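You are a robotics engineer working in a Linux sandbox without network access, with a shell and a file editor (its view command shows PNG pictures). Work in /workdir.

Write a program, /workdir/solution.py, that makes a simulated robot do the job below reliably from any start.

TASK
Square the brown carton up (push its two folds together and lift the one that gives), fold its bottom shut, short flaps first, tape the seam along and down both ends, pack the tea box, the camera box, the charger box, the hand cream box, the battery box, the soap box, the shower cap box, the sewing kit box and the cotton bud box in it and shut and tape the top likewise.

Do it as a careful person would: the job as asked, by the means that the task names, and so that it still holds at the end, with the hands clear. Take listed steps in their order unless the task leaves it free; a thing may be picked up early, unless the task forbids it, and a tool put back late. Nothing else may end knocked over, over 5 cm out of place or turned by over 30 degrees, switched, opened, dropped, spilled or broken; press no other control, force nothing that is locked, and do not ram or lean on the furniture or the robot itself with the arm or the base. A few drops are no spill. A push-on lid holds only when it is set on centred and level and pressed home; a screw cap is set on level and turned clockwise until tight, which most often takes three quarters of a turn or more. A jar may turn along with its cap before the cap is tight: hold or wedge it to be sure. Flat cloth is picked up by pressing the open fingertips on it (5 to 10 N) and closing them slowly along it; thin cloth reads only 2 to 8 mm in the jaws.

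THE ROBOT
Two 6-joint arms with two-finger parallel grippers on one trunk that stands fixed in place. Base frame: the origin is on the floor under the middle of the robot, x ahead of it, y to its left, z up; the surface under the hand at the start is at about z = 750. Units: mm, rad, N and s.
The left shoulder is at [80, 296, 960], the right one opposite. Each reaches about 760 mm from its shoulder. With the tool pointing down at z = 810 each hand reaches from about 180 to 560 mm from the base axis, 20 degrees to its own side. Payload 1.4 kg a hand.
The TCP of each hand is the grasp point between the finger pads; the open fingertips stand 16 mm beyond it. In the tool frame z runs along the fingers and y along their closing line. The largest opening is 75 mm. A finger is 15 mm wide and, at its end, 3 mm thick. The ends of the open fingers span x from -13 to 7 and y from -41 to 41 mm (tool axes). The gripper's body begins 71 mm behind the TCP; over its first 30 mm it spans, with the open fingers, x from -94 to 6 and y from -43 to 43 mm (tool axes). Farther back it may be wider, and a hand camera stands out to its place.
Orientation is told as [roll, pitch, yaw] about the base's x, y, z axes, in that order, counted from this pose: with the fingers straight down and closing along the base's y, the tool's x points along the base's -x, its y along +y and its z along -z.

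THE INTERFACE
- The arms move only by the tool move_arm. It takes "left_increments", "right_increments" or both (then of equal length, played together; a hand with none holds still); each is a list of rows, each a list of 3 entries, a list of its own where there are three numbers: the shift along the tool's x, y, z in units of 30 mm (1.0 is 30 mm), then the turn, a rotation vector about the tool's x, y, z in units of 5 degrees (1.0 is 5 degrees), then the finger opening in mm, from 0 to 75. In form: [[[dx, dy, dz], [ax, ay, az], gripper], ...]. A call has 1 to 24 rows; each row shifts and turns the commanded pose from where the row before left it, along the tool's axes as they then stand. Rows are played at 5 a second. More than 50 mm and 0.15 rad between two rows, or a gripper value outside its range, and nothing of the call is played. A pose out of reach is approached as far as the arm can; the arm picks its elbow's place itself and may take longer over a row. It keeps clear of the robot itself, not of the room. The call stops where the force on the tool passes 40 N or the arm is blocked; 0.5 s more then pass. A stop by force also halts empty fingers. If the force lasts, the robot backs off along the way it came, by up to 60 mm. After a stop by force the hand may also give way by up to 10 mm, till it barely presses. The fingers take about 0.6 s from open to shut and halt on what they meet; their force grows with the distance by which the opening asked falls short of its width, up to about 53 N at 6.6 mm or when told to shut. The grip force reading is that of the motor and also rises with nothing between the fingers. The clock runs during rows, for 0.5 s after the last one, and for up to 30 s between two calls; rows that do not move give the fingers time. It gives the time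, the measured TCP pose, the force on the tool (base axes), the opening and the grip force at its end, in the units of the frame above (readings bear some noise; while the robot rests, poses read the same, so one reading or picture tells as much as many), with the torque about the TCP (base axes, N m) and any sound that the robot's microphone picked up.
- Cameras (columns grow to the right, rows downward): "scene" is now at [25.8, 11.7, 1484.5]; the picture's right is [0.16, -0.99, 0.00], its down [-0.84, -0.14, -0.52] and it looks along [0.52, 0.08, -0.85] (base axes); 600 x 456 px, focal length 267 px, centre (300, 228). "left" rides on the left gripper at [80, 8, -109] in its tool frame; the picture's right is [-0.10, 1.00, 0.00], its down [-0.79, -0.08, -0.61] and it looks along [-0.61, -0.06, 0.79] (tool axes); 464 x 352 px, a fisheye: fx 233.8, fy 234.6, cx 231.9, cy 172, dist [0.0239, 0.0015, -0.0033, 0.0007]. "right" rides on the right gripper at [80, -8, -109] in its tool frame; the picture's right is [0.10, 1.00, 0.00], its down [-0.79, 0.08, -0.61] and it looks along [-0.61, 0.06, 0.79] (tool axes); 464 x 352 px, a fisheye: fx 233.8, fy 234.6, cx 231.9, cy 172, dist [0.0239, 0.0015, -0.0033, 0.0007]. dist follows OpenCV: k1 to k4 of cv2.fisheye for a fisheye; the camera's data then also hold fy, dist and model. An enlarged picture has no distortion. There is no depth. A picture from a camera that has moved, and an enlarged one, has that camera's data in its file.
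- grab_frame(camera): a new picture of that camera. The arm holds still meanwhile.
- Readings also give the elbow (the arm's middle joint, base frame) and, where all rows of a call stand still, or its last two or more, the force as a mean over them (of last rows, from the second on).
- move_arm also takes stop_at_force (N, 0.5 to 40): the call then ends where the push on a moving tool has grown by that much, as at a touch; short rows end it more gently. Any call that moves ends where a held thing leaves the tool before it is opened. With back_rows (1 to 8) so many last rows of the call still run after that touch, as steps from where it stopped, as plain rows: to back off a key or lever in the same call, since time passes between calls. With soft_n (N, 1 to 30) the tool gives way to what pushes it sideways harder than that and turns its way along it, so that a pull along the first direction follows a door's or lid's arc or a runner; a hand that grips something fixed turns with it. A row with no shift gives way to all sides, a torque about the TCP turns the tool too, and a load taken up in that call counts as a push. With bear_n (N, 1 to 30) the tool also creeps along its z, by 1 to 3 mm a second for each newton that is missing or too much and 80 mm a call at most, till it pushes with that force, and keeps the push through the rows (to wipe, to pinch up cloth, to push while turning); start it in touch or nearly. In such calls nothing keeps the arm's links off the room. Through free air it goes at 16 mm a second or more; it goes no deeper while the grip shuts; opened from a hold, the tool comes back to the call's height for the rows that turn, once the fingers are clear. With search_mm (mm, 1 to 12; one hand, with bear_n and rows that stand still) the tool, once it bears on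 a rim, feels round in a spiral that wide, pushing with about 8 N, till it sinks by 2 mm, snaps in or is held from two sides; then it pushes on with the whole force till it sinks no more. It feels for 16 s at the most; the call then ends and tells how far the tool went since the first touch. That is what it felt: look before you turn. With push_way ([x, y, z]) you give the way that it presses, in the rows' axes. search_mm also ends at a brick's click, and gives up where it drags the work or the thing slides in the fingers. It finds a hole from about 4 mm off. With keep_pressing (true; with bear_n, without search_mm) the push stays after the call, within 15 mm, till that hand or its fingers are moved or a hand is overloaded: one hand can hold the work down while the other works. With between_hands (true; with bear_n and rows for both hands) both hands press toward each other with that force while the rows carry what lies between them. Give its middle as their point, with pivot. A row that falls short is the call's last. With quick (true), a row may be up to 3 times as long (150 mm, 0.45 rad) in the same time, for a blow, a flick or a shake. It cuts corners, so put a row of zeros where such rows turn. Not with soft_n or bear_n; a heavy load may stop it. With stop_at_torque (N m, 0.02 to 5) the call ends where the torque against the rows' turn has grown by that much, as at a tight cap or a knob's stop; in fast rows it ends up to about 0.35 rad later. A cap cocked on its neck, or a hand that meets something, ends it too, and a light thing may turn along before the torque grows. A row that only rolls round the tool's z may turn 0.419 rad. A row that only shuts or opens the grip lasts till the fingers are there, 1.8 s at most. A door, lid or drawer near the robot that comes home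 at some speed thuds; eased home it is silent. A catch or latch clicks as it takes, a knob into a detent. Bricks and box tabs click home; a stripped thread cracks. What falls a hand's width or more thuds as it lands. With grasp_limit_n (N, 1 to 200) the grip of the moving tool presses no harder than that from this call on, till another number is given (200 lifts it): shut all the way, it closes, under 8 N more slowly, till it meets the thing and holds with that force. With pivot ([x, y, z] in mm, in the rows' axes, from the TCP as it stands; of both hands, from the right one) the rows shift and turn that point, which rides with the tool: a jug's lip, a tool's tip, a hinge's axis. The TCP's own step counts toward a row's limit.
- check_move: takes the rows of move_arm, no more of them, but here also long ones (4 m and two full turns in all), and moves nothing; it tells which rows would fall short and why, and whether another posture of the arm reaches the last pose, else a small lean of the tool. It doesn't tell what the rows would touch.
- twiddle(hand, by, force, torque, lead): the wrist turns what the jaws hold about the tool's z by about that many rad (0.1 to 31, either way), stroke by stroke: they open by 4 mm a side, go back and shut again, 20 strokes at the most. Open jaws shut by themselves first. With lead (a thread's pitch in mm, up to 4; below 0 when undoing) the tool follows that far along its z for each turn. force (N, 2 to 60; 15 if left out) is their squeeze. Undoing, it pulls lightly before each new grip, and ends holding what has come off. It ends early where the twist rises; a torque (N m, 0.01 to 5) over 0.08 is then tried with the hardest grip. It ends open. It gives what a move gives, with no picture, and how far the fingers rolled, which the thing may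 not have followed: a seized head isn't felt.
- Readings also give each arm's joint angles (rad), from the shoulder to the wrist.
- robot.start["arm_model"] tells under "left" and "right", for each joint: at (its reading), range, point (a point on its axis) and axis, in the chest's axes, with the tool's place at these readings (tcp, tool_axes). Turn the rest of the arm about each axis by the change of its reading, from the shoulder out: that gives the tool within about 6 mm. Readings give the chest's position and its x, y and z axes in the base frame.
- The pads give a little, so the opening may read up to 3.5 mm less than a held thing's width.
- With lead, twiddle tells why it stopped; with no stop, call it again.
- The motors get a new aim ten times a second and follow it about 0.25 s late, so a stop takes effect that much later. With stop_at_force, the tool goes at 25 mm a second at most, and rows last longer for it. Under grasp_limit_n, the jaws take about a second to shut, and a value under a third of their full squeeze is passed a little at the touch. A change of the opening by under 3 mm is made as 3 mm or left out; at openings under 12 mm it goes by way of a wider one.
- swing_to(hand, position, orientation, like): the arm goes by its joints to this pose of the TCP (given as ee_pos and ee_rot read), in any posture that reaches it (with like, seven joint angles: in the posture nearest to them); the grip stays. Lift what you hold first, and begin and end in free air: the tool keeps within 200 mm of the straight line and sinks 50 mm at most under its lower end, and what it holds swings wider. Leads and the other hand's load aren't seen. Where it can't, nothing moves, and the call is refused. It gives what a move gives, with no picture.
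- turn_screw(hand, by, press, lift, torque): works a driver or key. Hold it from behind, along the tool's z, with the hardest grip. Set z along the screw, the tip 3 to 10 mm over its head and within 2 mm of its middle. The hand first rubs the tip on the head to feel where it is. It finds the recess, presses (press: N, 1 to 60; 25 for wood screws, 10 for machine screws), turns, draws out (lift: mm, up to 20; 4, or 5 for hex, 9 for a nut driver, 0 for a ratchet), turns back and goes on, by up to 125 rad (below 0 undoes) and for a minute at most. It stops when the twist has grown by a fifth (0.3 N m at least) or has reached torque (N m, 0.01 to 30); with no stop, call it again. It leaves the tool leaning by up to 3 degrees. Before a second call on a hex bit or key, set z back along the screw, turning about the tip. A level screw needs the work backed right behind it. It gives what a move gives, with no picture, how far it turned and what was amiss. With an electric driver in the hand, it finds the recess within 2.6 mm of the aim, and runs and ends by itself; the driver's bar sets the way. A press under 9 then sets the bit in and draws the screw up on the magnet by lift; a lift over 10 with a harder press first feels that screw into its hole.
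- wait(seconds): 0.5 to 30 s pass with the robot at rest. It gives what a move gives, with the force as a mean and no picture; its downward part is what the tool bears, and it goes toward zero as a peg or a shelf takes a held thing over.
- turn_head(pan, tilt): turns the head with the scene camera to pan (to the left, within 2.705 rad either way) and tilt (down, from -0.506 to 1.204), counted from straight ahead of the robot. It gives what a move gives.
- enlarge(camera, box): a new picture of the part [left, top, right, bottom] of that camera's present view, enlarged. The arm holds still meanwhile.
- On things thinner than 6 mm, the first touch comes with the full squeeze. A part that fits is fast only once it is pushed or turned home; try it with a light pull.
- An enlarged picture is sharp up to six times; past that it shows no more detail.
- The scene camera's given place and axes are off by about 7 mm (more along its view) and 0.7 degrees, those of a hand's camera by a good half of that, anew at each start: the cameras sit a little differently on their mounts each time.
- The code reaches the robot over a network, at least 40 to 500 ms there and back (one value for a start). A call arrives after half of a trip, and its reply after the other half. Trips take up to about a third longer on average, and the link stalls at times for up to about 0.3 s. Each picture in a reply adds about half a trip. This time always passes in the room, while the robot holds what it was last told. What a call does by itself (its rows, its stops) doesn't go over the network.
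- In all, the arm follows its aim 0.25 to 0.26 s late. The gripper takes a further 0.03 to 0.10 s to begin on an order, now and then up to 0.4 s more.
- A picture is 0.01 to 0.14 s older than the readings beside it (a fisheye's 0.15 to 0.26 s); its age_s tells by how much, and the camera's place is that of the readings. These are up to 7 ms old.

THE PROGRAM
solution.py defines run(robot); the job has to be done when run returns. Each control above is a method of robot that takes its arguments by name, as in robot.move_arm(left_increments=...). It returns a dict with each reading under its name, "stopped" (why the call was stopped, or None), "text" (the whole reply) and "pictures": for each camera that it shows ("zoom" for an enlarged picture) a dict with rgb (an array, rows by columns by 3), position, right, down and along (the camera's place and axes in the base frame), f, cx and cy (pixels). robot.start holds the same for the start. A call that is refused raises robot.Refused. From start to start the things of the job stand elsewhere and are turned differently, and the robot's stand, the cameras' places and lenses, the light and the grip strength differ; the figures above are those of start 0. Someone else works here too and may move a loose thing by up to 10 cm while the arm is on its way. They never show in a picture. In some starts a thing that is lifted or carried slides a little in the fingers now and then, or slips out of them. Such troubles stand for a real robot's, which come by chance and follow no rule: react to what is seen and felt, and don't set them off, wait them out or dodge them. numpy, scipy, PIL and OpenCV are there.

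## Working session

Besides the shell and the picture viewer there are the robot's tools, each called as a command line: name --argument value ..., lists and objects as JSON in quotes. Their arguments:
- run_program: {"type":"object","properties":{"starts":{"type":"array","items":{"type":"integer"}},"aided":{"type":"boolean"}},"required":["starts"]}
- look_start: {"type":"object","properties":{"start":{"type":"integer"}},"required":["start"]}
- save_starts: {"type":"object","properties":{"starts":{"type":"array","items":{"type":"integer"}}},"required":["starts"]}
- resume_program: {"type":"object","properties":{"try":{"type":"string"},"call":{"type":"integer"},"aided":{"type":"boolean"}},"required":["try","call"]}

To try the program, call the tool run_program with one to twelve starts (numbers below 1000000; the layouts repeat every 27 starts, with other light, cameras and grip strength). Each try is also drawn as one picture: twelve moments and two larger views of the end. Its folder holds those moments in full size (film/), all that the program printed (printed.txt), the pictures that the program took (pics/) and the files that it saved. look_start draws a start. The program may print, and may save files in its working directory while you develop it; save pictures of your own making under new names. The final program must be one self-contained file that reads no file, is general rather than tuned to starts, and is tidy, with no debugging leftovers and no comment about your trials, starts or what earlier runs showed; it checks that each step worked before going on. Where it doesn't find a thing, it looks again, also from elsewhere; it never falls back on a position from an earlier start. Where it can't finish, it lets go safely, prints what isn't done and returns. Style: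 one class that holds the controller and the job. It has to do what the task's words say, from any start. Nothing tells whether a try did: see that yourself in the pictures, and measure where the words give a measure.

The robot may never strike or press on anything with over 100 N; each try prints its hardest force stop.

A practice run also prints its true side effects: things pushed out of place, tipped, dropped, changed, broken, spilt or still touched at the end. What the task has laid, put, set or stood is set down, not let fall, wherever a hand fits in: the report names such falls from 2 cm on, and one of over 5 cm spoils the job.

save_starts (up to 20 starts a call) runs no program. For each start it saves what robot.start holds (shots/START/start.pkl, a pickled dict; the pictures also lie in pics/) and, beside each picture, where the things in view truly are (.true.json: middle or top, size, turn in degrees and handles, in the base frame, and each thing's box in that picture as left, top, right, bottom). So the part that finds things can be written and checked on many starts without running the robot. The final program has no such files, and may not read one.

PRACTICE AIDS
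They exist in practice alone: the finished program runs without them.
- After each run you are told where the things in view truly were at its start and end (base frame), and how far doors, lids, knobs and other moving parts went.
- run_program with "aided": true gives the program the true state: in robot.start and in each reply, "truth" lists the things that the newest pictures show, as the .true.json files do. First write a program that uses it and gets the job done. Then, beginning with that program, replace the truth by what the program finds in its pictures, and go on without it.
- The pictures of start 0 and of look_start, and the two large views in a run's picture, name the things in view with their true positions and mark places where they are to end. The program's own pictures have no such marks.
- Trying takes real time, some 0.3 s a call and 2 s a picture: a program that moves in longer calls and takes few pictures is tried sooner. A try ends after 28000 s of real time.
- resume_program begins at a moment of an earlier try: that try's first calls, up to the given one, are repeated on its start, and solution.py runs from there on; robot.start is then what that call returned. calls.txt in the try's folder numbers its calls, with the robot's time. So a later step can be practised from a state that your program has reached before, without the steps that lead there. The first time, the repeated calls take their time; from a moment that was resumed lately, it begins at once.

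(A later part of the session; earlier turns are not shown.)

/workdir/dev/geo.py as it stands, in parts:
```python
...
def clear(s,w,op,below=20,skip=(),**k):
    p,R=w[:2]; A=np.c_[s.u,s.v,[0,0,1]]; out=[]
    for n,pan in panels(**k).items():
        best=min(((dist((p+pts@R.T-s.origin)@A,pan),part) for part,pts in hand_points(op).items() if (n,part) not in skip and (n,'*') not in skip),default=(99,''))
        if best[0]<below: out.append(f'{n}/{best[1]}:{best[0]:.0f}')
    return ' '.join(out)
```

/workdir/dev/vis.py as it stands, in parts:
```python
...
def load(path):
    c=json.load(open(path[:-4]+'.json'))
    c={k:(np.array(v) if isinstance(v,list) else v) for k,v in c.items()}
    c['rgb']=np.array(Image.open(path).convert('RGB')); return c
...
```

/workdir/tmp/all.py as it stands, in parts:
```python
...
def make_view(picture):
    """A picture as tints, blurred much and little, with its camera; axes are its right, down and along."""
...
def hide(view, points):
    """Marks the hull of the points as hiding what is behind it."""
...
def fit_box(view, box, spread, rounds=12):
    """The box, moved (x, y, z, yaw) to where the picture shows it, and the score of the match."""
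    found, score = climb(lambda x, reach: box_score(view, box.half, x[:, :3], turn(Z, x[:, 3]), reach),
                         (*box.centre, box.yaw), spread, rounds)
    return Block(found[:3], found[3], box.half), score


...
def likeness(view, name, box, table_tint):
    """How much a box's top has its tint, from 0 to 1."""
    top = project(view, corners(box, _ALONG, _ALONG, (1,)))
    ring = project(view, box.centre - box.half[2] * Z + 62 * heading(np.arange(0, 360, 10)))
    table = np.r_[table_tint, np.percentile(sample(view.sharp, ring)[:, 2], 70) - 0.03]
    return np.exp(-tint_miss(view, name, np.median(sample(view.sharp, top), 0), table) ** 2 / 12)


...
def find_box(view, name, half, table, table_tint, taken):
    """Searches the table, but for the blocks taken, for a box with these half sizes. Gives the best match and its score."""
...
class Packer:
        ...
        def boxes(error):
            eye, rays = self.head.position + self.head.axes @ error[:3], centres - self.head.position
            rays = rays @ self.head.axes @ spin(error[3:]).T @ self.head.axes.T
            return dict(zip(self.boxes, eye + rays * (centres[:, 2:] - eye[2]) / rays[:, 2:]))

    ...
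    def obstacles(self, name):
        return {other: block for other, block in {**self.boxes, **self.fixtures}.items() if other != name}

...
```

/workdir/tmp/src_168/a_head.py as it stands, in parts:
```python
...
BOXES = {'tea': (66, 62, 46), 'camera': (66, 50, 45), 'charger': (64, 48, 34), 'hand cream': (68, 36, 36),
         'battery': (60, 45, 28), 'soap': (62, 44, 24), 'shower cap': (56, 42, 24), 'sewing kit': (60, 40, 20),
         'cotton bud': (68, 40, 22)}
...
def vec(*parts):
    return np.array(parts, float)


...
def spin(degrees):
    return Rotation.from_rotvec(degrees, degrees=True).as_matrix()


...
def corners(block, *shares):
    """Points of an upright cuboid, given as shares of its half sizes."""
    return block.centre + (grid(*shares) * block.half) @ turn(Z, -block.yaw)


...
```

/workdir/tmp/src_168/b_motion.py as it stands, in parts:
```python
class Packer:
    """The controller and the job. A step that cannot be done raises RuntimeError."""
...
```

View /workdir/tmp/a.png

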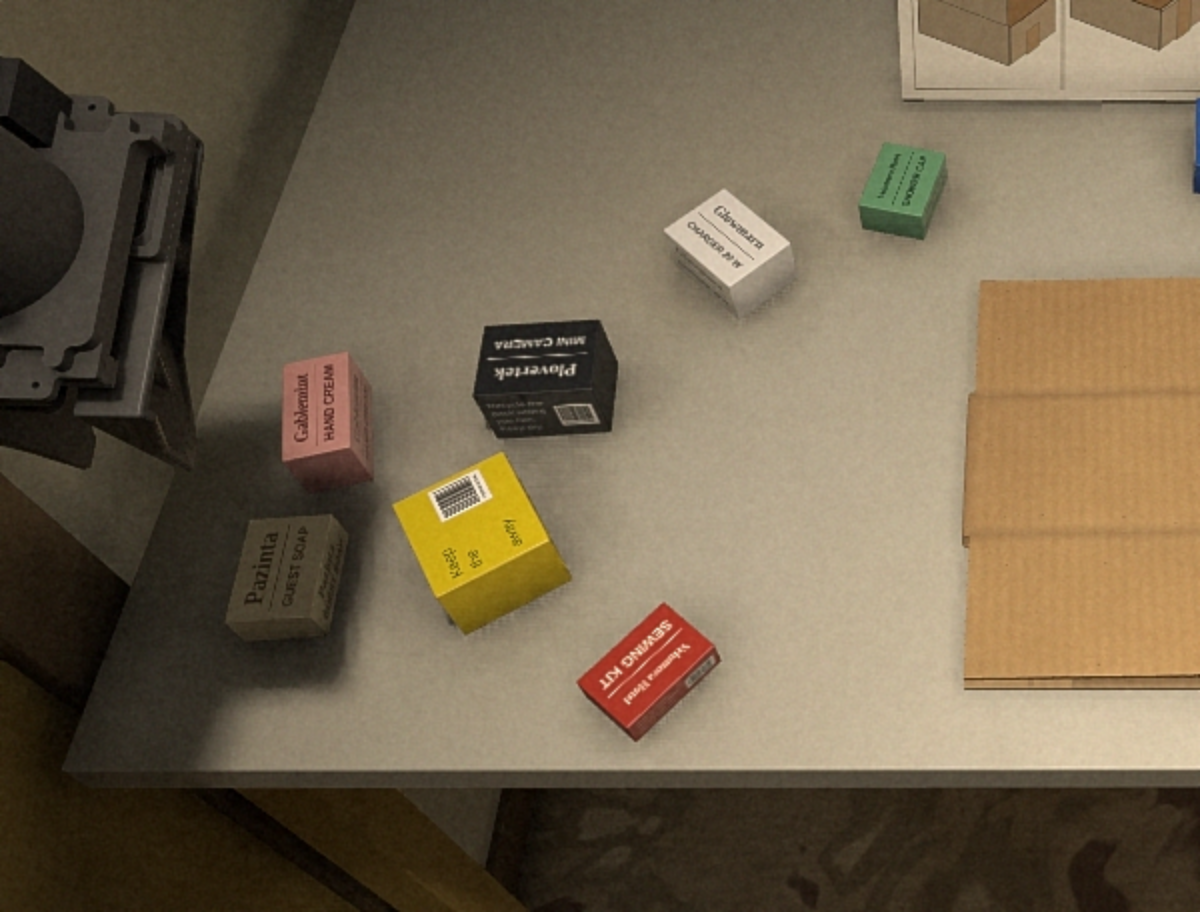

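```bash
cd /workdir && grep -h "err put" runs/1[3-6]*/log.txt | sed 's/.*\[//; s/\].*//' | awk '{print int($3)}' | sort -n | uniq -c | tr '\n' ';'; cat > tmp/t1.py <<'E'
import sys; sys.path.insert(0,'/workdir/dev')
from off import *
d=pickle.load(open('runs/168_start2053/ck_42_69.2.pkl','rb'))
s=Packer.__new__(Packer); s.__dict__.update(d)
s.boxes['hand cream']=s.boxes['hand cream']._replace(centre=vec(496,425,768),yaw=195)
s.boxes['soap']=s.boxes['soap']._replace(centre=vec(406,432,762),yaw=0)
pic=json.load(open('runs/168_start2053/pics/105_zoom.json')); pic['rgb']=cv2.imread('runs/168_start2053/pics/105_zoom.png')[...,::-1]
v=make_view(pic); m=s.mount['scene']; v=v._replace(position=v.position + v.axes @ m[:3], axes=v.axes @ spin(m[3:]))
for n,was in s.boxes.items():
    b,sc=fit_box(v,was,(5,5,0,5)); o=f'{n:11s} was {sc:.2f} like {likeness(v,n,b,s.table_tint):.2f}'
    taken=[x for k,x in s.obstacles(n).items() if k!='flat']
    for h in 0,1:
        w=v._replace(clear=v.clear.copy())
        if h:
            for k,x in s.boxes.items():
                if k!=n: hide(w,corners(x,(-1,1),(-1,1),(-1,1)))
        b,sc=find_box(w,n,vec(*BOXES[n])/2,s.table,s.table_tint,taken); o+=f' | {b and b.centre[:2].round()} {sc:.2f}'
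    print(o)
E
python3 tmp/t1.py; grep -n "def corners" -A5 src/a_head.py; grep -n "def put_back" -A14 src/d_job.py; sed -n 1,32p src/b_motion.py
```

```text
     10 2;     60 3;     72 4;     22 5;     18 6;     16 7;      5 8;      1 9;      6 10;      1 12;      2 17;tea         was 2.80 like 0.83 | [416. 319.] 2.32 | [414. 317.] 2.29
camera      was 1.84 like 0.93 | [522. 304.] 1.72 | [522. 304.] 1.70
charger     was 1.17 like 0.97 | [620. 210.] 1.13 | [620. 210.] 1.13
hand cream  was 1.61 like 0.93 | [495. 425.] 1.49 | [496. 425.] 1.45
battery     was 1.14 like 0.00 | None 0.00 | None 0.00
soap        was 1.30 like 0.25 | [451. 343.] 1.83 | [624. -34.] 0.30
shower cap  was 1.78 like 0.96 | [676. 108.] 1.71 | [676. 108.] 1.71
sewing kit  was 2.54 like 1.00 | [345. 220.] 2.53 | [345. 220.] 2.53
cotton bud  was 0.00 like 0.61 | None 0.00 | None 0.00
211:def corners(block, *shares):
212-    """Points of an upright cuboid, given as shares of its half sizes."""
213-    return block.centre + (grid(*shares) * block.half) @ turn(Z, -block.yaw)
214-
215-
216-def way(p=None, R=None, grip=None, force=ZERO):
45:    def put_back(self, hand):
46-        """Returns what a hand holds to where it was taken."""
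47-        (p, R), (q, Q) = self.taken[hand], self.want[hand][:2]
48-        lift = max(985 - (q + Q @ self.contact[hand])[2], 0) * Z
49-        self.swing(**{hand: [loose_way(hand, q + lift, Q), loose_way(hand, p + 200 * Z, R)]})
50-        self.move(**{hand: way(p + 50 * Z, R)})
51-        self.release(hand, p)
52-
53-    # ---------------------------------------------------------------- the tape gun
54-
55-    def gun_side(self):
56-        """Whether the right hand reaches the lying gun with its camera on the nose's side (1) or the other (-1)."""
57-        grip, yaw = self.gun
58-        return -1 if abs(wrap(yaw - bearing(grip - arm_base(RIGHT)))) < 100 else 1
59-
class Packer:
    """The controller and the job. A step that cannot be done raises RuntimeError."""

    def __init__(self, robot):
        self.robot = robot
        self.reading = robot.start
        self.sounds, self.boxes, self.fixtures = [], {}, {}
        self.tried, self.unseen, self.stacks = Counter(), Counter(), Counter()
        self.gun, self.gun_home, self.headroom, self.astray, self.taken = None, None, 1025, set(), {}
        self.packer, self.flat_place, self.gun_place = LEFT, None, None
        self.squared = self.creased = self.sealed = self.taped = self.upright = False
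        self.offset = {hand: np.zeros(6) for hand in HANDS}
        self.mount = {camera: np.zeros(6) for camera in (*HANDS, 'scene')}
        self.trim = {hand: np.zeros(6) for hand in HANDS}
        self.felt = {hand: np.zeros(6) for hand in HANDS}
        self.drift = {hand: np.zeros(6) for hand in HANDS}
        self.contact = {hand: TIP for hand in HANDS}
        self.load = {hand: (0.0, ZERO) for hand in HANDS}
        self.sent = {hand: self.read_pose(hand) for hand in HANDS}
        self.want = {hand: way(*self.pose(hand), min(75.0, self.opening(hand))) for hand in HANDS}

    # ---------------------------------------------------------------- readings

    def call(self, control, **arguments):
        reply = getattr(self.robot, control)(**arguments)
        if 'left_ee_pos' in reply:
            self.reading = reply
        self.sounds += [line for line in reply['text'].split('\n') if line.startswith('heard')]
        return reply

    def read_pose(self, hand):
        R = Rotation.from_euler('xyz', self.reading[hand + '_ee_rot']).as_matrix() @ DOWN
```

```bash
cd /workdir && grep -B2 -A2 "err put.* 1[0-9]\.\]" runs/1[3-6]*/log.txt | cut -c1-170; sed -n 33,232p src/b_motion.py
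```

```text
runs/151_start1015/log.txt-    err put [ 3. -1.  3.] op 66.2
runs/151_start1015/log.txt-174 cotto l grasp c=25 pitch=66 at=[518.  63. 773.] d=[-3. -4. -5.],1 sc=2.1 None
runs/151_start1015/log.txt:    err put [13.  4. 17.] op 39.0
runs/151_start1015/log.txt---ck 187 cleared t 320.4
runs/151_start1015/log.txt-190 carton 474 -97 1 2 L q=0.81 
--
runs/158_start4/log.txt---ck 50 gun t 77.2
runs/158_start4/log.txt-55 batte r grasp c=0 pitch=75 at=[ 462. -311.  764.] d=[ 3. -2. -1.],1 sc=2.3 true=[-1.  0. -1.],-0 tilt=0
runs/158_start4/log.txt:    err put [-1.  0. 10.] op 44.6
runs/158_start4/log.txt-71 charg r grasp c=0 pitch=75 at=[466. -39. 767.] d=[ 1. -3.  2.],-0 sc=1.0 true=[-2. -2.  2.],-0 tilt=0
runs/158_start4/log.txt-    err pick [3. 3. 5.] op 69.7
--
runs/158_start4/log.txt-153 soap r grasp c=3 pitch=52 at=[531.  77. 762.] d=[ 4. -1.  3.],1 sc=1.0 true=[ 1. -1.  3.],-0 tilt=0
runs/158_start4/log.txt-168 sewin r grasp c=6 pitch=46 at=[596. -14. 760.] d=[4. 4. 1.],0 sc=2.5 true=[-0.  4.  1.],0 tilt=0
runs/158_start4/log.txt:    err put [ 1. -4. 12.] op 39.2
runs/158_start4/log.txt-188 tea r pull c=12 pitch=48 at=[501. 205. 773.] d=[5. 0. 1.],1 sc=2.3 true=[2. 0. 1.],1 tilt=90
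runs/158_start4/log.txt-197 carton 262 -251 -43 2 L q=0.83 err=[-5.  3.] 0.2 sh0
--
runs/162_start1030/log.txt---ck 52 gun t 77.0
runs/162_start1030/log.txt-57 batte r grasp c=0 pitch=75 at=[ 465. -314.  764.] d=[-0. -0.  1.],0 sc=2.3 None
runs/162_start1030/log.txt:    err put [-1. -1. 10.] op 44.7
runs/162_start1030/log.txt-74 charg r grasp c=0 pitch=75 at=[466. -40. 767.] d=[ 4. -3.  6.],-4 sc=1.2 None
runs/162_start1030/log.txt-    err pick [5. 4. 5.] op 69.6
--
runs/162_start1052/log.txt-    err pick [ 4. -2. 11.] op 62.3
runs/162_start1052/log.txt-    err pick [-0.  1. -4.] op 38.7
runs/162_start1052/log.txt:    err put [ 3.  1. 10.] op 38.7
runs/162_start1052/log.txt-200 showe r grasp c=35 pitch=46 at=[ 689. -101.  762.] d=[-7. -4. -2.],-2 sc=1.7 None
runs/162_start1052/log.txt-    err pick [2. 1. 6.] op 75.1
--
runs/162_start1057/log.txt---ck 50 gun t 75.3
runs/162_start1057/log.txt-55 batte r grasp c=0 pitch=75 at=[ 464. -313.  764.] d=[ 1. -1.  1.],0 sc=2.4 None
runs/162_start1057/log.txt:    err put [-1. -1. 10.] op 44.7
runs/162_start1057/log.txt-72 charg r grasp c=0 pitch=75 at=[467. -40. 767.] d=[ 7. -9. 14.],-5 sc=1.2 None
runs/162_start1057/log.txt-77 carton 265 -254 -42 2 L q=0.83 
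runs/162_start1057/log.txt-80 cotto r grasp c=0 pitch=75 at=[ 382. -407.  761.] d=[ 2. -1. -1.],2 sc=2.0 None
runs/162_start1057/log.txt:    err put [-1. -0. 10.] op 39.1
runs/162_start1057/log.txt-97 showe r grasp c=0 pitch=75 at=[ 557. -244.  762.] d=[ 2. -2.  2.],-0 sc=1.9 None
runs/162_start1057/log.txt-    err put [-1. -2.  7.] op 41.0
--
runs/168_start2053/log.txt-88 carton 473 -146 0 2 L q=0.74 
runs/168_start2053/log.txt-91 showe l grasp c=3 pitch=46 at=[676. 107. 762.] d=[11. -3.  2.],-1 sc=1.7 None
runs/168_start2053/log.txt:    err put [16.  7. 17.] op 41.1
runs/168_start2053/log.txt-109 batte r pull c=12 pitch=52 at=[ 712. -104.  764.] d=[  5. -13.  -5.],-0 sc=2.2 None
runs/168_start2053/log.txt-120 carton 475 -145 0 2 L q=0.80 
--
runs/168_start2083/log.txt---ck 51 gun t 84.3
runs/168_start2083/log.txt-56 batte r grasp c=0 pitch=75 at=[ 466. -315.  764.] d=[-0. -0. -2.],1 sc=2.4 None
runs/168_start2083/log.txt:    err put [-1. -1. 10.] op 44.8
runs/168_start2083/log.txt-73 charg r grasp c=0 pitch=75 at=[468. -41. 767.] d=[ 0. -3.  2.],1 sc=1.2 None
runs/168_start2083/log.txt-    err pick [-1.  0. -4.] op 47.0
        return vec(*self.reading[hand + '_ee_pos']), R

    def joints(self, hand):
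        return inverse(hand, *self.read_pose(hand))[0] + self.offset[hand] + self.felt[hand] - PLAY * self.drift[hand]

    def pose(self, hand):
        return forward(hand, self.joints(hand))

    def opening(self, hand):
        return self.reading[hand + '_opening']

    # ---------------------------------------------------------------- motion

    def filled(self, hand, path):
        ways = [self.want[hand]]
        for step in path if isinstance(path, list) else [path]:
            ways.append(tuple(old if new is None else new for old, new in zip(ways[-1], step)))
        return ways

    def move(self, step=30, by_joints=False, fragile=False, pressing=False, **paths):
        """Takes the hands through their waypoints together."""
        ways = {hand: self.filled(hand, path) for hand, path in paths.items()}
        rows = {hand: [] for hand in ways}
        for i in range(1, max(map(len, ways.values()))):
            legs = {hand: (w[min(i - 1, len(w) - 1)], w[min(i, len(w) - 1)]) for hand, w in ways.items()}
            count = 1
            for hand, (a, b) in legs.items():
                p, R = forward(hand, self.leg(hand, a, b, 16, by_joints))
                angle = norm(rotvec(R[1:] @ R[:-1].transpose(0, 2, 1))).max()
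                count = max(count, 16 * norm(np.diff(p, axis=0)).max() / step, 16 * angle / min(0.13, step / 130),
                            norm(b[3] - a[3]) / 4, 4 * (abs(b[2] - a[2]) > 2))
            count = int(np.ceil(count - 0.01))
            for hand, (a, b) in legs.items():
                q = self.leg(hand, a, b, count, by_joints)
                rows[hand] += [(q[k], b[2], a[3] + (b[3] - a[3]) * k / count) for k in range(1, count + 1)]
        self.play(rows, fragile, pressing)

    def swing(self, step=42, **paths):
        """A longer move through free air, after which what was learnt at the last place no longer holds."""
        for hand in paths:
            self.trim[hand], self.felt[hand] = np.zeros((2, 6))
        self.move(step, by_joints=True, **{hand: self.skirted(hand, path, True) for hand, path in paths.items()})
        for hand in self.astray & set(paths):
            self.astray.remove(hand)
            self.restate(hand)

    def skirted(self, hand, path, by_joints):
        """The path, drawn in and up toward the arm's base where the hand would brush the leaflet."""
        def room(p, R, *_):
            return hand_gap(self.fixtures['leaflet'], p, R, self.load[hand][0] > 0)

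        if 'leaflet' not in self.fixtures:
            return path
        ways, around = self.filled(hand, path), []
        needed = np.clip(min(room(*ways[0]), room(*ways[-1])) - 10, 0, 25)
        for a, b in zip(ways, ways[1:]):
            for k, (p, R) in enumerate(zip(*forward(hand, self.leg(hand, a, b, 20, by_joints)[1:])), 1):
                if room(p, R) < needed:
                    places = p + np.outer(range(0, 400, 10), unit((arm_base(hand) - p) * (1, 1, 0)) + 0.8 * Z)
                    around.append(loose_way(hand, places[np.argmax(room(places, R) > needed + 15)], R, b[2]))
                elif k == 20:
                    around.append(b)
        return around

    def restate(self, hand):
        """Gives a hand its commanded pose outright, which is known only roughly after a call that ended early."""
        p, R = self.sent[hand]
        try:
            self.call('swing_to', hand=hand, position=p.tolist(), like=self.reading[hand + '_joint angles'],
                      orientation=Rotation.from_matrix(R @ DOWN).as_euler('xyz').tolist())
        except self.robot.Refused:
            self.astray.add(hand)

    @staticmethod
    def leg(hand, a, b, count, by_joints):
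        share = np.linspace(0, 1, count + 1)[:, None]
        if by_joints:
            q, margin = inverse(hand, np.array([a[0], b[0]]), np.array([a[1], b[1]]))
            q = q[0] + share * (q[1] - q[0])
        else:
            R = a[1] @ Rotation.from_rotvec(share * rotvec(a[1].T @ b[1])).as_matrix()
            q, margin = inverse(hand, a[0] + share * (b[0] - a[0]), R)
        if margin[1:].min() < min(margin[0], 0) - 0.06:
            raise RuntimeError(f'the {hand} hand cannot reach {np.round(b[0])}')
        return np.clip(q, LOW, HIGH)

    def aims(self, hand, rows):
        """The poses to command for rows of (joints, grip, force), allowing for softness and friction."""
        q = np.array([row[0] for row in rows])
        weight, centre = self.load[hand]
        extra = give(hand, q, np.array([row[2] for row in rows]), self.contact[hand])
        extra += give(hand, q, weight * Z, centre) + self.trim[hand] - self.offset[hand] - self.felt[hand]
        last = inverse(hand, *self.want[hand][:2])[0]
        for i, now in enumerate(q):
            self.drift[hand] = np.clip(self.drift[hand] + (now - last) / 0.003, -1, 1)
            extra[i] += (LAG + PLAY) * self.drift[hand]
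            last = now
        return list(zip(*forward(hand, np.clip(q + extra, LOW + 0.003, HIGH - 0.003))))

    def play(self, rows, fragile, pressing):
        """Sends rows to the arms. A lost grip ends it only if fragile, a jolt only if not pressing."""
        total = len(next(iter(rows.values())))
        done = stops = 0
        while done < total:
            part = {hand: rows[hand][done:done + 20] for hand in rows}
            aims = {hand: self.aims(hand, part[hand]) for hand in part}
            steps, source = self.increments(aims, part)
            for first in range(0, len(source), 24):
                reply = self.call('move_arm', **{hand + '_increments': steps[hand][first:first + 24] for hand in part})
                short = re.findall(r'(left|right) hand out of reach.*?row (\d+).*?short by ([\d.]+) mm', reply['text'])
                halt = re.search(r'row (\d+)', reply['stopped'] or '')
                row = int(halt[1]) if halt else int(short[0][1]) if short else 24
                last = source[min(first + row, len(source)) - 1]
                if short or reply['stopped']:
                    break
            for hand in part:
                q, grip, force = part[hand][last]
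                self.want[hand] = (*forward(hand, q), grip, force)
                self.sent[hand] = aims[hand][last]
            done += last + 1
            if reply['stopped']:
                stops += 1
                self.astray.update(HANDS)
                self.sent = {hand: self.read_pose(hand) for hand in HANDS}
                harmless = not fragile if 'left the tool' in reply['stopped'] else pressing and 'force' in reply['stopped']
                if stops > 3 or not harmless:
                    self.halt(reply['stopped'].split(';')[0])
                for hand in HANDS:
                    rows.setdefault(hand, [(inverse(hand, *self.want[hand][:2])[0], *self.want[hand][2:])] * total)
                done -= 1
            elif short:
                for hand, _, _ in short:
                    self.astray.add(hand)
                    extra = inverse(hand, *self.sent[hand])[0] - part[hand][last][0]
                    self.sent[hand] = forward(hand, self.joints(hand) + extra)
                if max(float(gap) for _, _, gap in short) > 25:
                    self.halt('a hand could not get there')

    def halt(self, reason):
        for hand in HANDS:
            self.want[hand] = way(*self.pose(hand), self.want[hand][2])
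        raise RuntimeError(reason)

    def increments(self, aims, rows):
        """Commanded poses as rows of move_arm, split where too long, and the pose that each row leads to."""
        steps, source, last = {hand: [] for hand in aims}, [], dict(self.sent)
        for i in range(len(next(iter(aims.values())))):
            gaps = {hand: (aims[hand][i][0] - last[hand][0], rotvec(last[hand][1].T @ aims[hand][i][1]))
                    for hand in aims}
            count = int(max(max(norm(shift) / 49, norm(twist) / 0.148) for shift, twist in gaps.values())) + 1
            source += [i] * count
            for hand, (shift, twist) in gaps.items():
                for k in range(count):
                    R = last[hand][1] @ Rotation.from_rotvec(twist * k / count).as_matrix()
                    steps[hand].append([(R.T @ shift / count / 30).tolist(),
                                        (np.degrees(twist) / count / 5).tolist(), float(rows[hand][i][1])])
                last[hand] = aims[hand][i]
        return steps, source

    def miss(self, hand):
        """From where the hand's working point is to where it is wanted."""
        (p, R), (q, Q) = self.pose(hand), self.want[hand][:2]
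        return q - p + (Q - R) @ self.contact[hand]

    def retrim(self, hand):
        """Trims the commands of a hand in free air by what its joints miss, and gives that."""
        miss = inverse(hand, *self.want[hand][:2])[0] - self.joints(hand)
        sent = inverse(hand, *self.sent[hand])[0]
        self.trim[hand] = np.clip(self.trim[hand] + np.clip(0.9 * miss, LOW - sent, HIGH - sent), -0.1, 0.1)
        return miss

    def settle(self, *hands, tolerance=2.5):
        """Brings hands in free air to read where they are wanted."""
        for _ in range(3):
            off = [hand for hand in hands if norm(self.miss(hand)) > tolerance]
            if not off:
                return
            for hand in off:
                self.drift[hand] = np.clip(self.drift[hand] + self.retrim(hand) / 0.008, -1, 1)
            self.move(**dict.fromkeys(off, way()))

    def correct(self, hand, shift):
        """Takes a hand to be that far from where it reads."""
        p, R = self.pose(hand)
        self.felt[hand] = self.felt[hand] + inverse(hand, p + shift, R)[0] - inverse(hand, p, R)[0]

    def feel(self, hand, normal, limit=15):
        """Corrects a hand's readings by the face that it presses on, which is where the hand is wanted."""
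        self.correct(hand, normal * np.clip(self.miss(hand) @ normal, -limit, limit))

    def shifted(self, hand, shift, grip=None):
        return way(self.want[hand][0] + shift, None, grip)

    def withdrawn(self, hand, distance):
        p, R = self.want[hand][:2]
        return loose_way(hand, p - distance * R[:, 2], R)

    def relax(self):
        """Takes the strain out of both arms: they are to stay where they are."""
        self.move(**{hand: way(*self.pose(hand)) for hand in HANDS})
```

```bash
cd /workdir && sed -n 1,135p src/d_job.py
```

```text
    # ---------------------------------------------------------------- the carton's frame

    def set_frame(self, origin, yaw):
        """u runs to the right along the carton, v away from the robot."""
        self.origin, self.yaw, self.u, self.v = origin, yaw, heading(yaw - 90), heading(yaw)

    def at(self, a, b, z):
        return self.origin + a * self.u + b * self.v + z * Z

    def both(self, make, *stages):
        """Paths for the two hands from make(hand, *stage)."""
        return {hand: [make(hand, *stage) for stage in stages] for hand in HANDS}

    def park(self, *hands, aside=0):
        """Takes hands up and aside, out of the head camera's view of the work."""
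        paths = {}
        for hand in hands or HANDS:
            p = vec(315 - aside / 2, (340 + aside) * SIDE[hand], self.headroom)
            if 'wall' in self.fixtures:
                p[1] -= max(115 - gap(self.fixtures['wall'], p), 0)
            paths[hand] = tip_way(p, tool_axes(heading(SIDE[hand] * 10) * 0.3 - Z, -X))
        self.swing(**paths)

    def rise(self, *hands, height=None):
        """Takes hands straight up, above the carton or to a given height, and parks them."""
        paths = {}
        for hand in hands or HANDS:
            p, R = self.want[hand][:2]
            paths[hand] = loose_way(hand, p + max((height or self.headroom) - (p + R @ TIP)[2], 0) * Z, R)
        self.swing(**paths)
        self.park(*hands)

    def release(self, hand, p):
        """Lowers what a hand holds until the TCP is at p, lets go of it and takes the hand up."""
        self.move(10, **{hand: way(p + 4 * Z)})
        self.forget(hand)
        self.move(10, pressing=True, **{hand: [way(p), way(), way(grip=min(75, self.opening(hand) + 38)), way(p + 50 * Z)]})
        self.move(**{hand: loose_way(hand, p + 130 * Z, self.want[hand][1])})

    def forget(self, hand):
        self.load[hand], self.contact[hand] = (0.0, ZERO), TIP
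        self.taken.pop(hand, None)

    def put_back(self, hand):
        """Returns what a hand holds to where it was taken."""
        (p, R), (q, Q) = self.taken[hand], self.want[hand][:2]
        lift = max(985 - (q + Q @ self.contact[hand])[2], 0) * Z
        self.swing(**{hand: [loose_way(hand, q + lift, Q), loose_way(hand, p + 200 * Z, R)]})
        self.move(**{hand: way(p + 50 * Z, R)})
        self.release(hand, p)

    # ---------------------------------------------------------------- the tape gun

    def gun_side(self):
        """Whether the right hand reaches the lying gun with its camera on the nose's side (1) or the other (-1)."""
        grip, yaw = self.gun
        return -1 if abs(wrap(yaw - bearing(grip - arm_base(RIGHT)))) < 100 else 1

    def see_gun(self, side=0):
        """Finds the lying gun with the right hand's camera, at last from above it."""
        for attempt in range(6):
            if self.gun:
                grip, nose = self.gun[0], heading(self.gun[1])
                camera = nose * (side if side and not attempt else self.gun_side())
                self.swing(right=loose_way(RIGHT, grip + 150 * Z + 22 * (nose + camera), tool_axes(-Z, camera), 75))
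            grip, yaw, match = find_gun(self.look(RIGHT) if self.gun else self.overlook(attempt))
            self.report_gun(grip, yaw, match)
            expected, self.gun = self.gun, (grip, yaw) if match > 0.3 else None
            if expected and self.gun and self.gun_is_at(*expected, 30):
                return
        raise RuntimeError('cannot find the tape gun')

    def gun_is_at(self, grip, yaw, tolerance):
        return norm(self.gun[0] - grip) < tolerance and abs(wrap(self.gun[1] - yaw)) < tolerance / 2.3

    def grasp_gun(self, side, *places):
        """Grasps the lying gun's handle, the hand leaning no more than it must to reach these places. Whether it holds."""
        def axes(yaw, lean, tilt):
            return turn(Z, yaw) @ turn(X, tilt) @ tool_axes(X * sin(lean) - Z * cos(lean), side * X)

        def margin(slant):
            return min(0.05, *[inverse(RIGHT, p + 50 * Z, axes(yaw, *slant))[1] for p, yaw in (self.gun, *places)])

        slants = sorted(product(range(-24, 41, 4), range(-40, 41, 5)), key=lambda slant: np.abs(slant) @ (1, 6))
        grip, R = self.gun[0], axes(self.gun[1], *(max(slants, key=margin) if places else slants[0]))
        self.limit_grip(200, RIGHT)
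        self.swing(right=loose_way(RIGHT, grip + 110 * Z, R, 60))
        self.move(right=way(grip + 50 * Z, R))
        self.settle(RIGHT)
        self.move(15, right=[way(grip), way(grip=0)])
        if 18 < self.opening(RIGHT) < 25 + 30 * abs(R[2, 1]):
            self.load[RIGHT], self.taken[RIGHT] = (5.0, side * vec(54, -15, 0)), (grip, R)
            return True
        self.move(right=[way(grip=75), way(grip + 50 * Z)])
        return False

    def holds_gun(self):
        return abs(self.opening(RIGHT) - 21.5) < 3.5

    def shift_gun(self, to_grip, to_yaw):
        """Lifts the lying gun a little and lays it down elsewhere."""
        for _ in range(5):
            self.see_gun()
            if self.gun_is_at(to_grip, to_yaw, 20):
                return self.park(RIGHT)
            self.gun_home = self.gun_home or self.gun
            if self.grasp_gun(self.gun_side(), (to_grip, to_yaw)):
                to_R = turn(Z, to_yaw - self.gun[1]) @ self.want[RIGHT][1]
                self.move(15, right=[way(self.gun[0] + 22 * Z), way(to_grip + 22 * Z, to_R)])
                self.release(RIGHT, to_grip)
                self.gun = to_grip, to_yaw
        raise RuntimeError('the tape gun does not stay in the hand')

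    def set_gun_aside(self):
        self.shift_gun(*self.gun_place)

    # ---------------------------------------------------------------- squaring

    def drag(self, spots, origin, yaw):
        """Slides the carton to another place under two fingertips, the left and the right one's at spots."""
        paths = {}
        for hand, (a, b, z) in zip(HANDS, spots):
            track = [self.origin + share * (origin - self.origin) + z * Z
                     + turn(Z, self.yaw + share * (yaw - self.yaw)) @ vec(b, -a, 0) for share in (0, 0.33, 0.67, 1)]
            p, q = track[0], track[-1]
            R = within_reach(hand, [p + 60 * Z, q + 60 * Z], tool_axes(-Z, arm_base(hand) - p), (3, 1, 2), 0.12)
            pull = 3 * unit(q - p) - 6 * Z
            paths[hand] = [tip_way(p + 60 * Z, R, 0), tip_way(p + 10 * Z, R), tip_way(p, R, 0, -6 * Z),
                           *[tip_way(point, R, 0, pull) for point in track], tip_way(q, R, 0, -4 * Z),
                           tip_way(q, R), tip_way(q + 15 * Z, R, 14), tip_way(q + 60 * Z, R)]
        self.swing(**{hand: path[0] for hand, path in paths.items()})
        self.move(**{hand: path[1] for hand, path in paths.items()})
        self.move(12, pressing=True, **{hand: path[2:] for hand, path in paths.items()})
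```

```bash
cd /workdir && sed -n 1,37p src/a_head.py && sed -n 51,110p src/a_head.py && ls tmp/*.py dev/*.py | tr '\n' ' '
```

```text
"""Square up a flat carton, tape its bottom, pack nine boxes in it and tape its top."""
import re
from collections import Counter, namedtuple
from contextlib import suppress
from itertools import product

import cv2
import numpy as np
from scipy.optimize import least_squares
from scipy.spatial.transform import Rotation

LEFT, RIGHT = HANDS = ('left', 'right')
SIDE = {LEFT: 1, RIGHT: -1}
X, Y, Z = np.eye(3)
ZERO = np.zeros(3)
DOWN = np.diag([-1.0, 1, -1])

# The arms: link lengths, joint ranges, joint stiffness (N mm per rad), frictional lag and play (rad).
UPPER, FORE, CRANK = 264.0, np.hypot(245, 60), np.arctan2(60, 245)
LOW = np.array([-2.58, -1.536, 0.035, -1.536, 0.035, -2.059])
HIGH = np.array([3.02, 2.059, 3.054, 1.536, 3.107, 2.059])
STIFFNESS = np.array([80, 80, 80, 10, 10, 10]) * 1000.0
LAG = np.radians([0.25, 0.66, 0.6, 0.55, 0.45, 0.43])
PLAY = np.radians([0.21, 0.09, 0.02, 0.09, 0.22, 0.11])
TIP = np.array([0, 0, 17.0])
WRIST = np.array([44, 0, 166.3])
ROLLER = np.array([187.0, 33, 0])
GUN_OUTLINE = np.array([(x, y, z) for x, y in ((-108, 0), (45, -68), (120, -68), (202, 30)) for z in (-28, 28)])
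FINGERTIPS = np.array([[4.2, -39.6, 17], [4.2, 39.6, 17]])
TABLE = 750.0
FLOOR = 757.0
RIM = {False: 182.6, True: 98.6}  # The height of the short flaps' hinges, by whether the carton stands on its bottom.
GUN_GRIP = 780.0
LIFT = 58.0
RANGE = 0.987  # A box's edges are found a little inside it, and so it seems too far.

# The boxes in packing order: length, width and height as they lie.

# What stands fixed: its middle, from the middle of the table's front edge (ahead, left), its half sizes and its lean.
# The door's lever counts as a roomy column, since the hands come down from above.
FIXTURES = {'leaflet': (630, 0, 150, 235, 290, 0.42), 'wall': (100, 660, 700, 50, 600, 0), 'lever': (-97, 588, 86, 46, 600, 0)}

Block = namedtuple('Block', 'centre yaw half lean', defaults=[0])
View = namedtuple('View', 'position axes focal middle dist soft sharp clear')
Fit = namedtuple('Fit', 'explained quality stance x')
Grasp = namedtuple('Grasp', 'cost hand name p R opening width nearest')

# Where the carton stands for closing its bottom, for being turned over, for packing and for closing its top.
BOTTOM_PLACE, TURNING_PLACE = (np.array([462, -115, TABLE]), 11), (np.array([448, -74, TABLE]), -4)
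PACKING_PLACE, TOP_PLACE = (np.array([410, -22, TABLE]), 2), (np.array([515, -142, TABLE]), 7)
OPEN_CARTON = Block(*PACKING_PLACE, np.array([94, 178, 195]))
WORK_AREA = Block(np.array([377, -112, TABLE]), 0, np.array([230, 172, 195]))
PLATFORM = Block(np.array([0, 0, TABLE]), 0, np.array([190, 465, 132]))

# Folds of the left, right, front and back flaps, inward from upright.
OPEN, SPLAYED, SPRUNG, SHUT = (0, 0, 0, 0), (-36, -36, 0, 0), (86, 86, 45, 45), (90, 90, 90, 90)


def vec(*parts):
    return np.array(parts, float)


def unit(v):
    return v / np.linalg.norm(v, axis=-1, keepdims=True)


def norm(v):
    return np.linalg.norm(v, axis=-1)


def sin(degrees):
    return np.sin(np.radians(degrees))


def cos(degrees):
    return np.cos(np.radians(degrees))


def heading(degrees):
    return np.stack([cos(degrees), sin(degrees), 0.0 * degrees], -1)


def bearing(v):
    return np.degrees(np.arctan2(v[1], v[0]))


def wrap(degrees, period=360):
    return (degrees + period / 2) % period - period / 2


def turn(axis, degrees):
    cross = np.cross(np.eye(3), axis)
    return np.eye(3) + np.multiply.outer(sin(degrees), cross) + np.multiply.outer(1 - cos(degrees), cross @ cross)


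def rotvec(R):
    return Rotation.from_matrix(R).as_rotvec()
dev/base.py dev/body.py dev/build.py dev/d.py dev/drystub.py dev/e1.py dev/e1_full.py dev/e1_t.py dev/e2.py dev/e3.py dev/ed.py dev/geo.py dev/gun.py dev/ik.py dev/kin.py dev/off.py dev/sq.py dev/vis.py tmp/all.py tmp/an.py tmp/an2.py tmp/an3.py tmp/c1.py tmp/c2.py tmp/crop.py tmp/e.py tmp/ed1.py tmp/ed2.py tmp/ed3.py tmp/f1.py tmp/final.py tmp/final_122.py tmp/final_134.py tmp/g1.py tmp/g2.py tmp/g3.py tmp/geo.py tmp/lay.py tmp/lift.py tmp/map.py tmp/ov.py tmp/p1.py tmp/p10.py tmp/p11.py tmp/p12.py tmp/p2.py tmp/p3.py tmp/p4.py tmp/p5.py tmp/p6.py tmp/p7.py tmp/p8.py tmp/p9.py tmp/pk.py tmp/plan.py tmp/q.py tmp/q2.py tmp/r.py tmp/r1.py tmp/raw.py tmp/s1.py tmp/s2.py tmp/scan.py tmp/t.py tmp/t1.py tmp/t10.py tmp/t11.py tmp/t2.py tmp/t3.py tmp/t4.py tmp/t5.py tmp/t6.py tmp/t7.py tmp/t8.py tmp/t9.py tmp/top.py tmp/v1.py tmp/v2.py tmp/v3.py tmp/v4.py tmp/v5.py tmp/v6.py tmp/v7.py tmp/v8.py tmp/v9.py tmp/w1.py tmp/w2.py tmp/w3.py 
```

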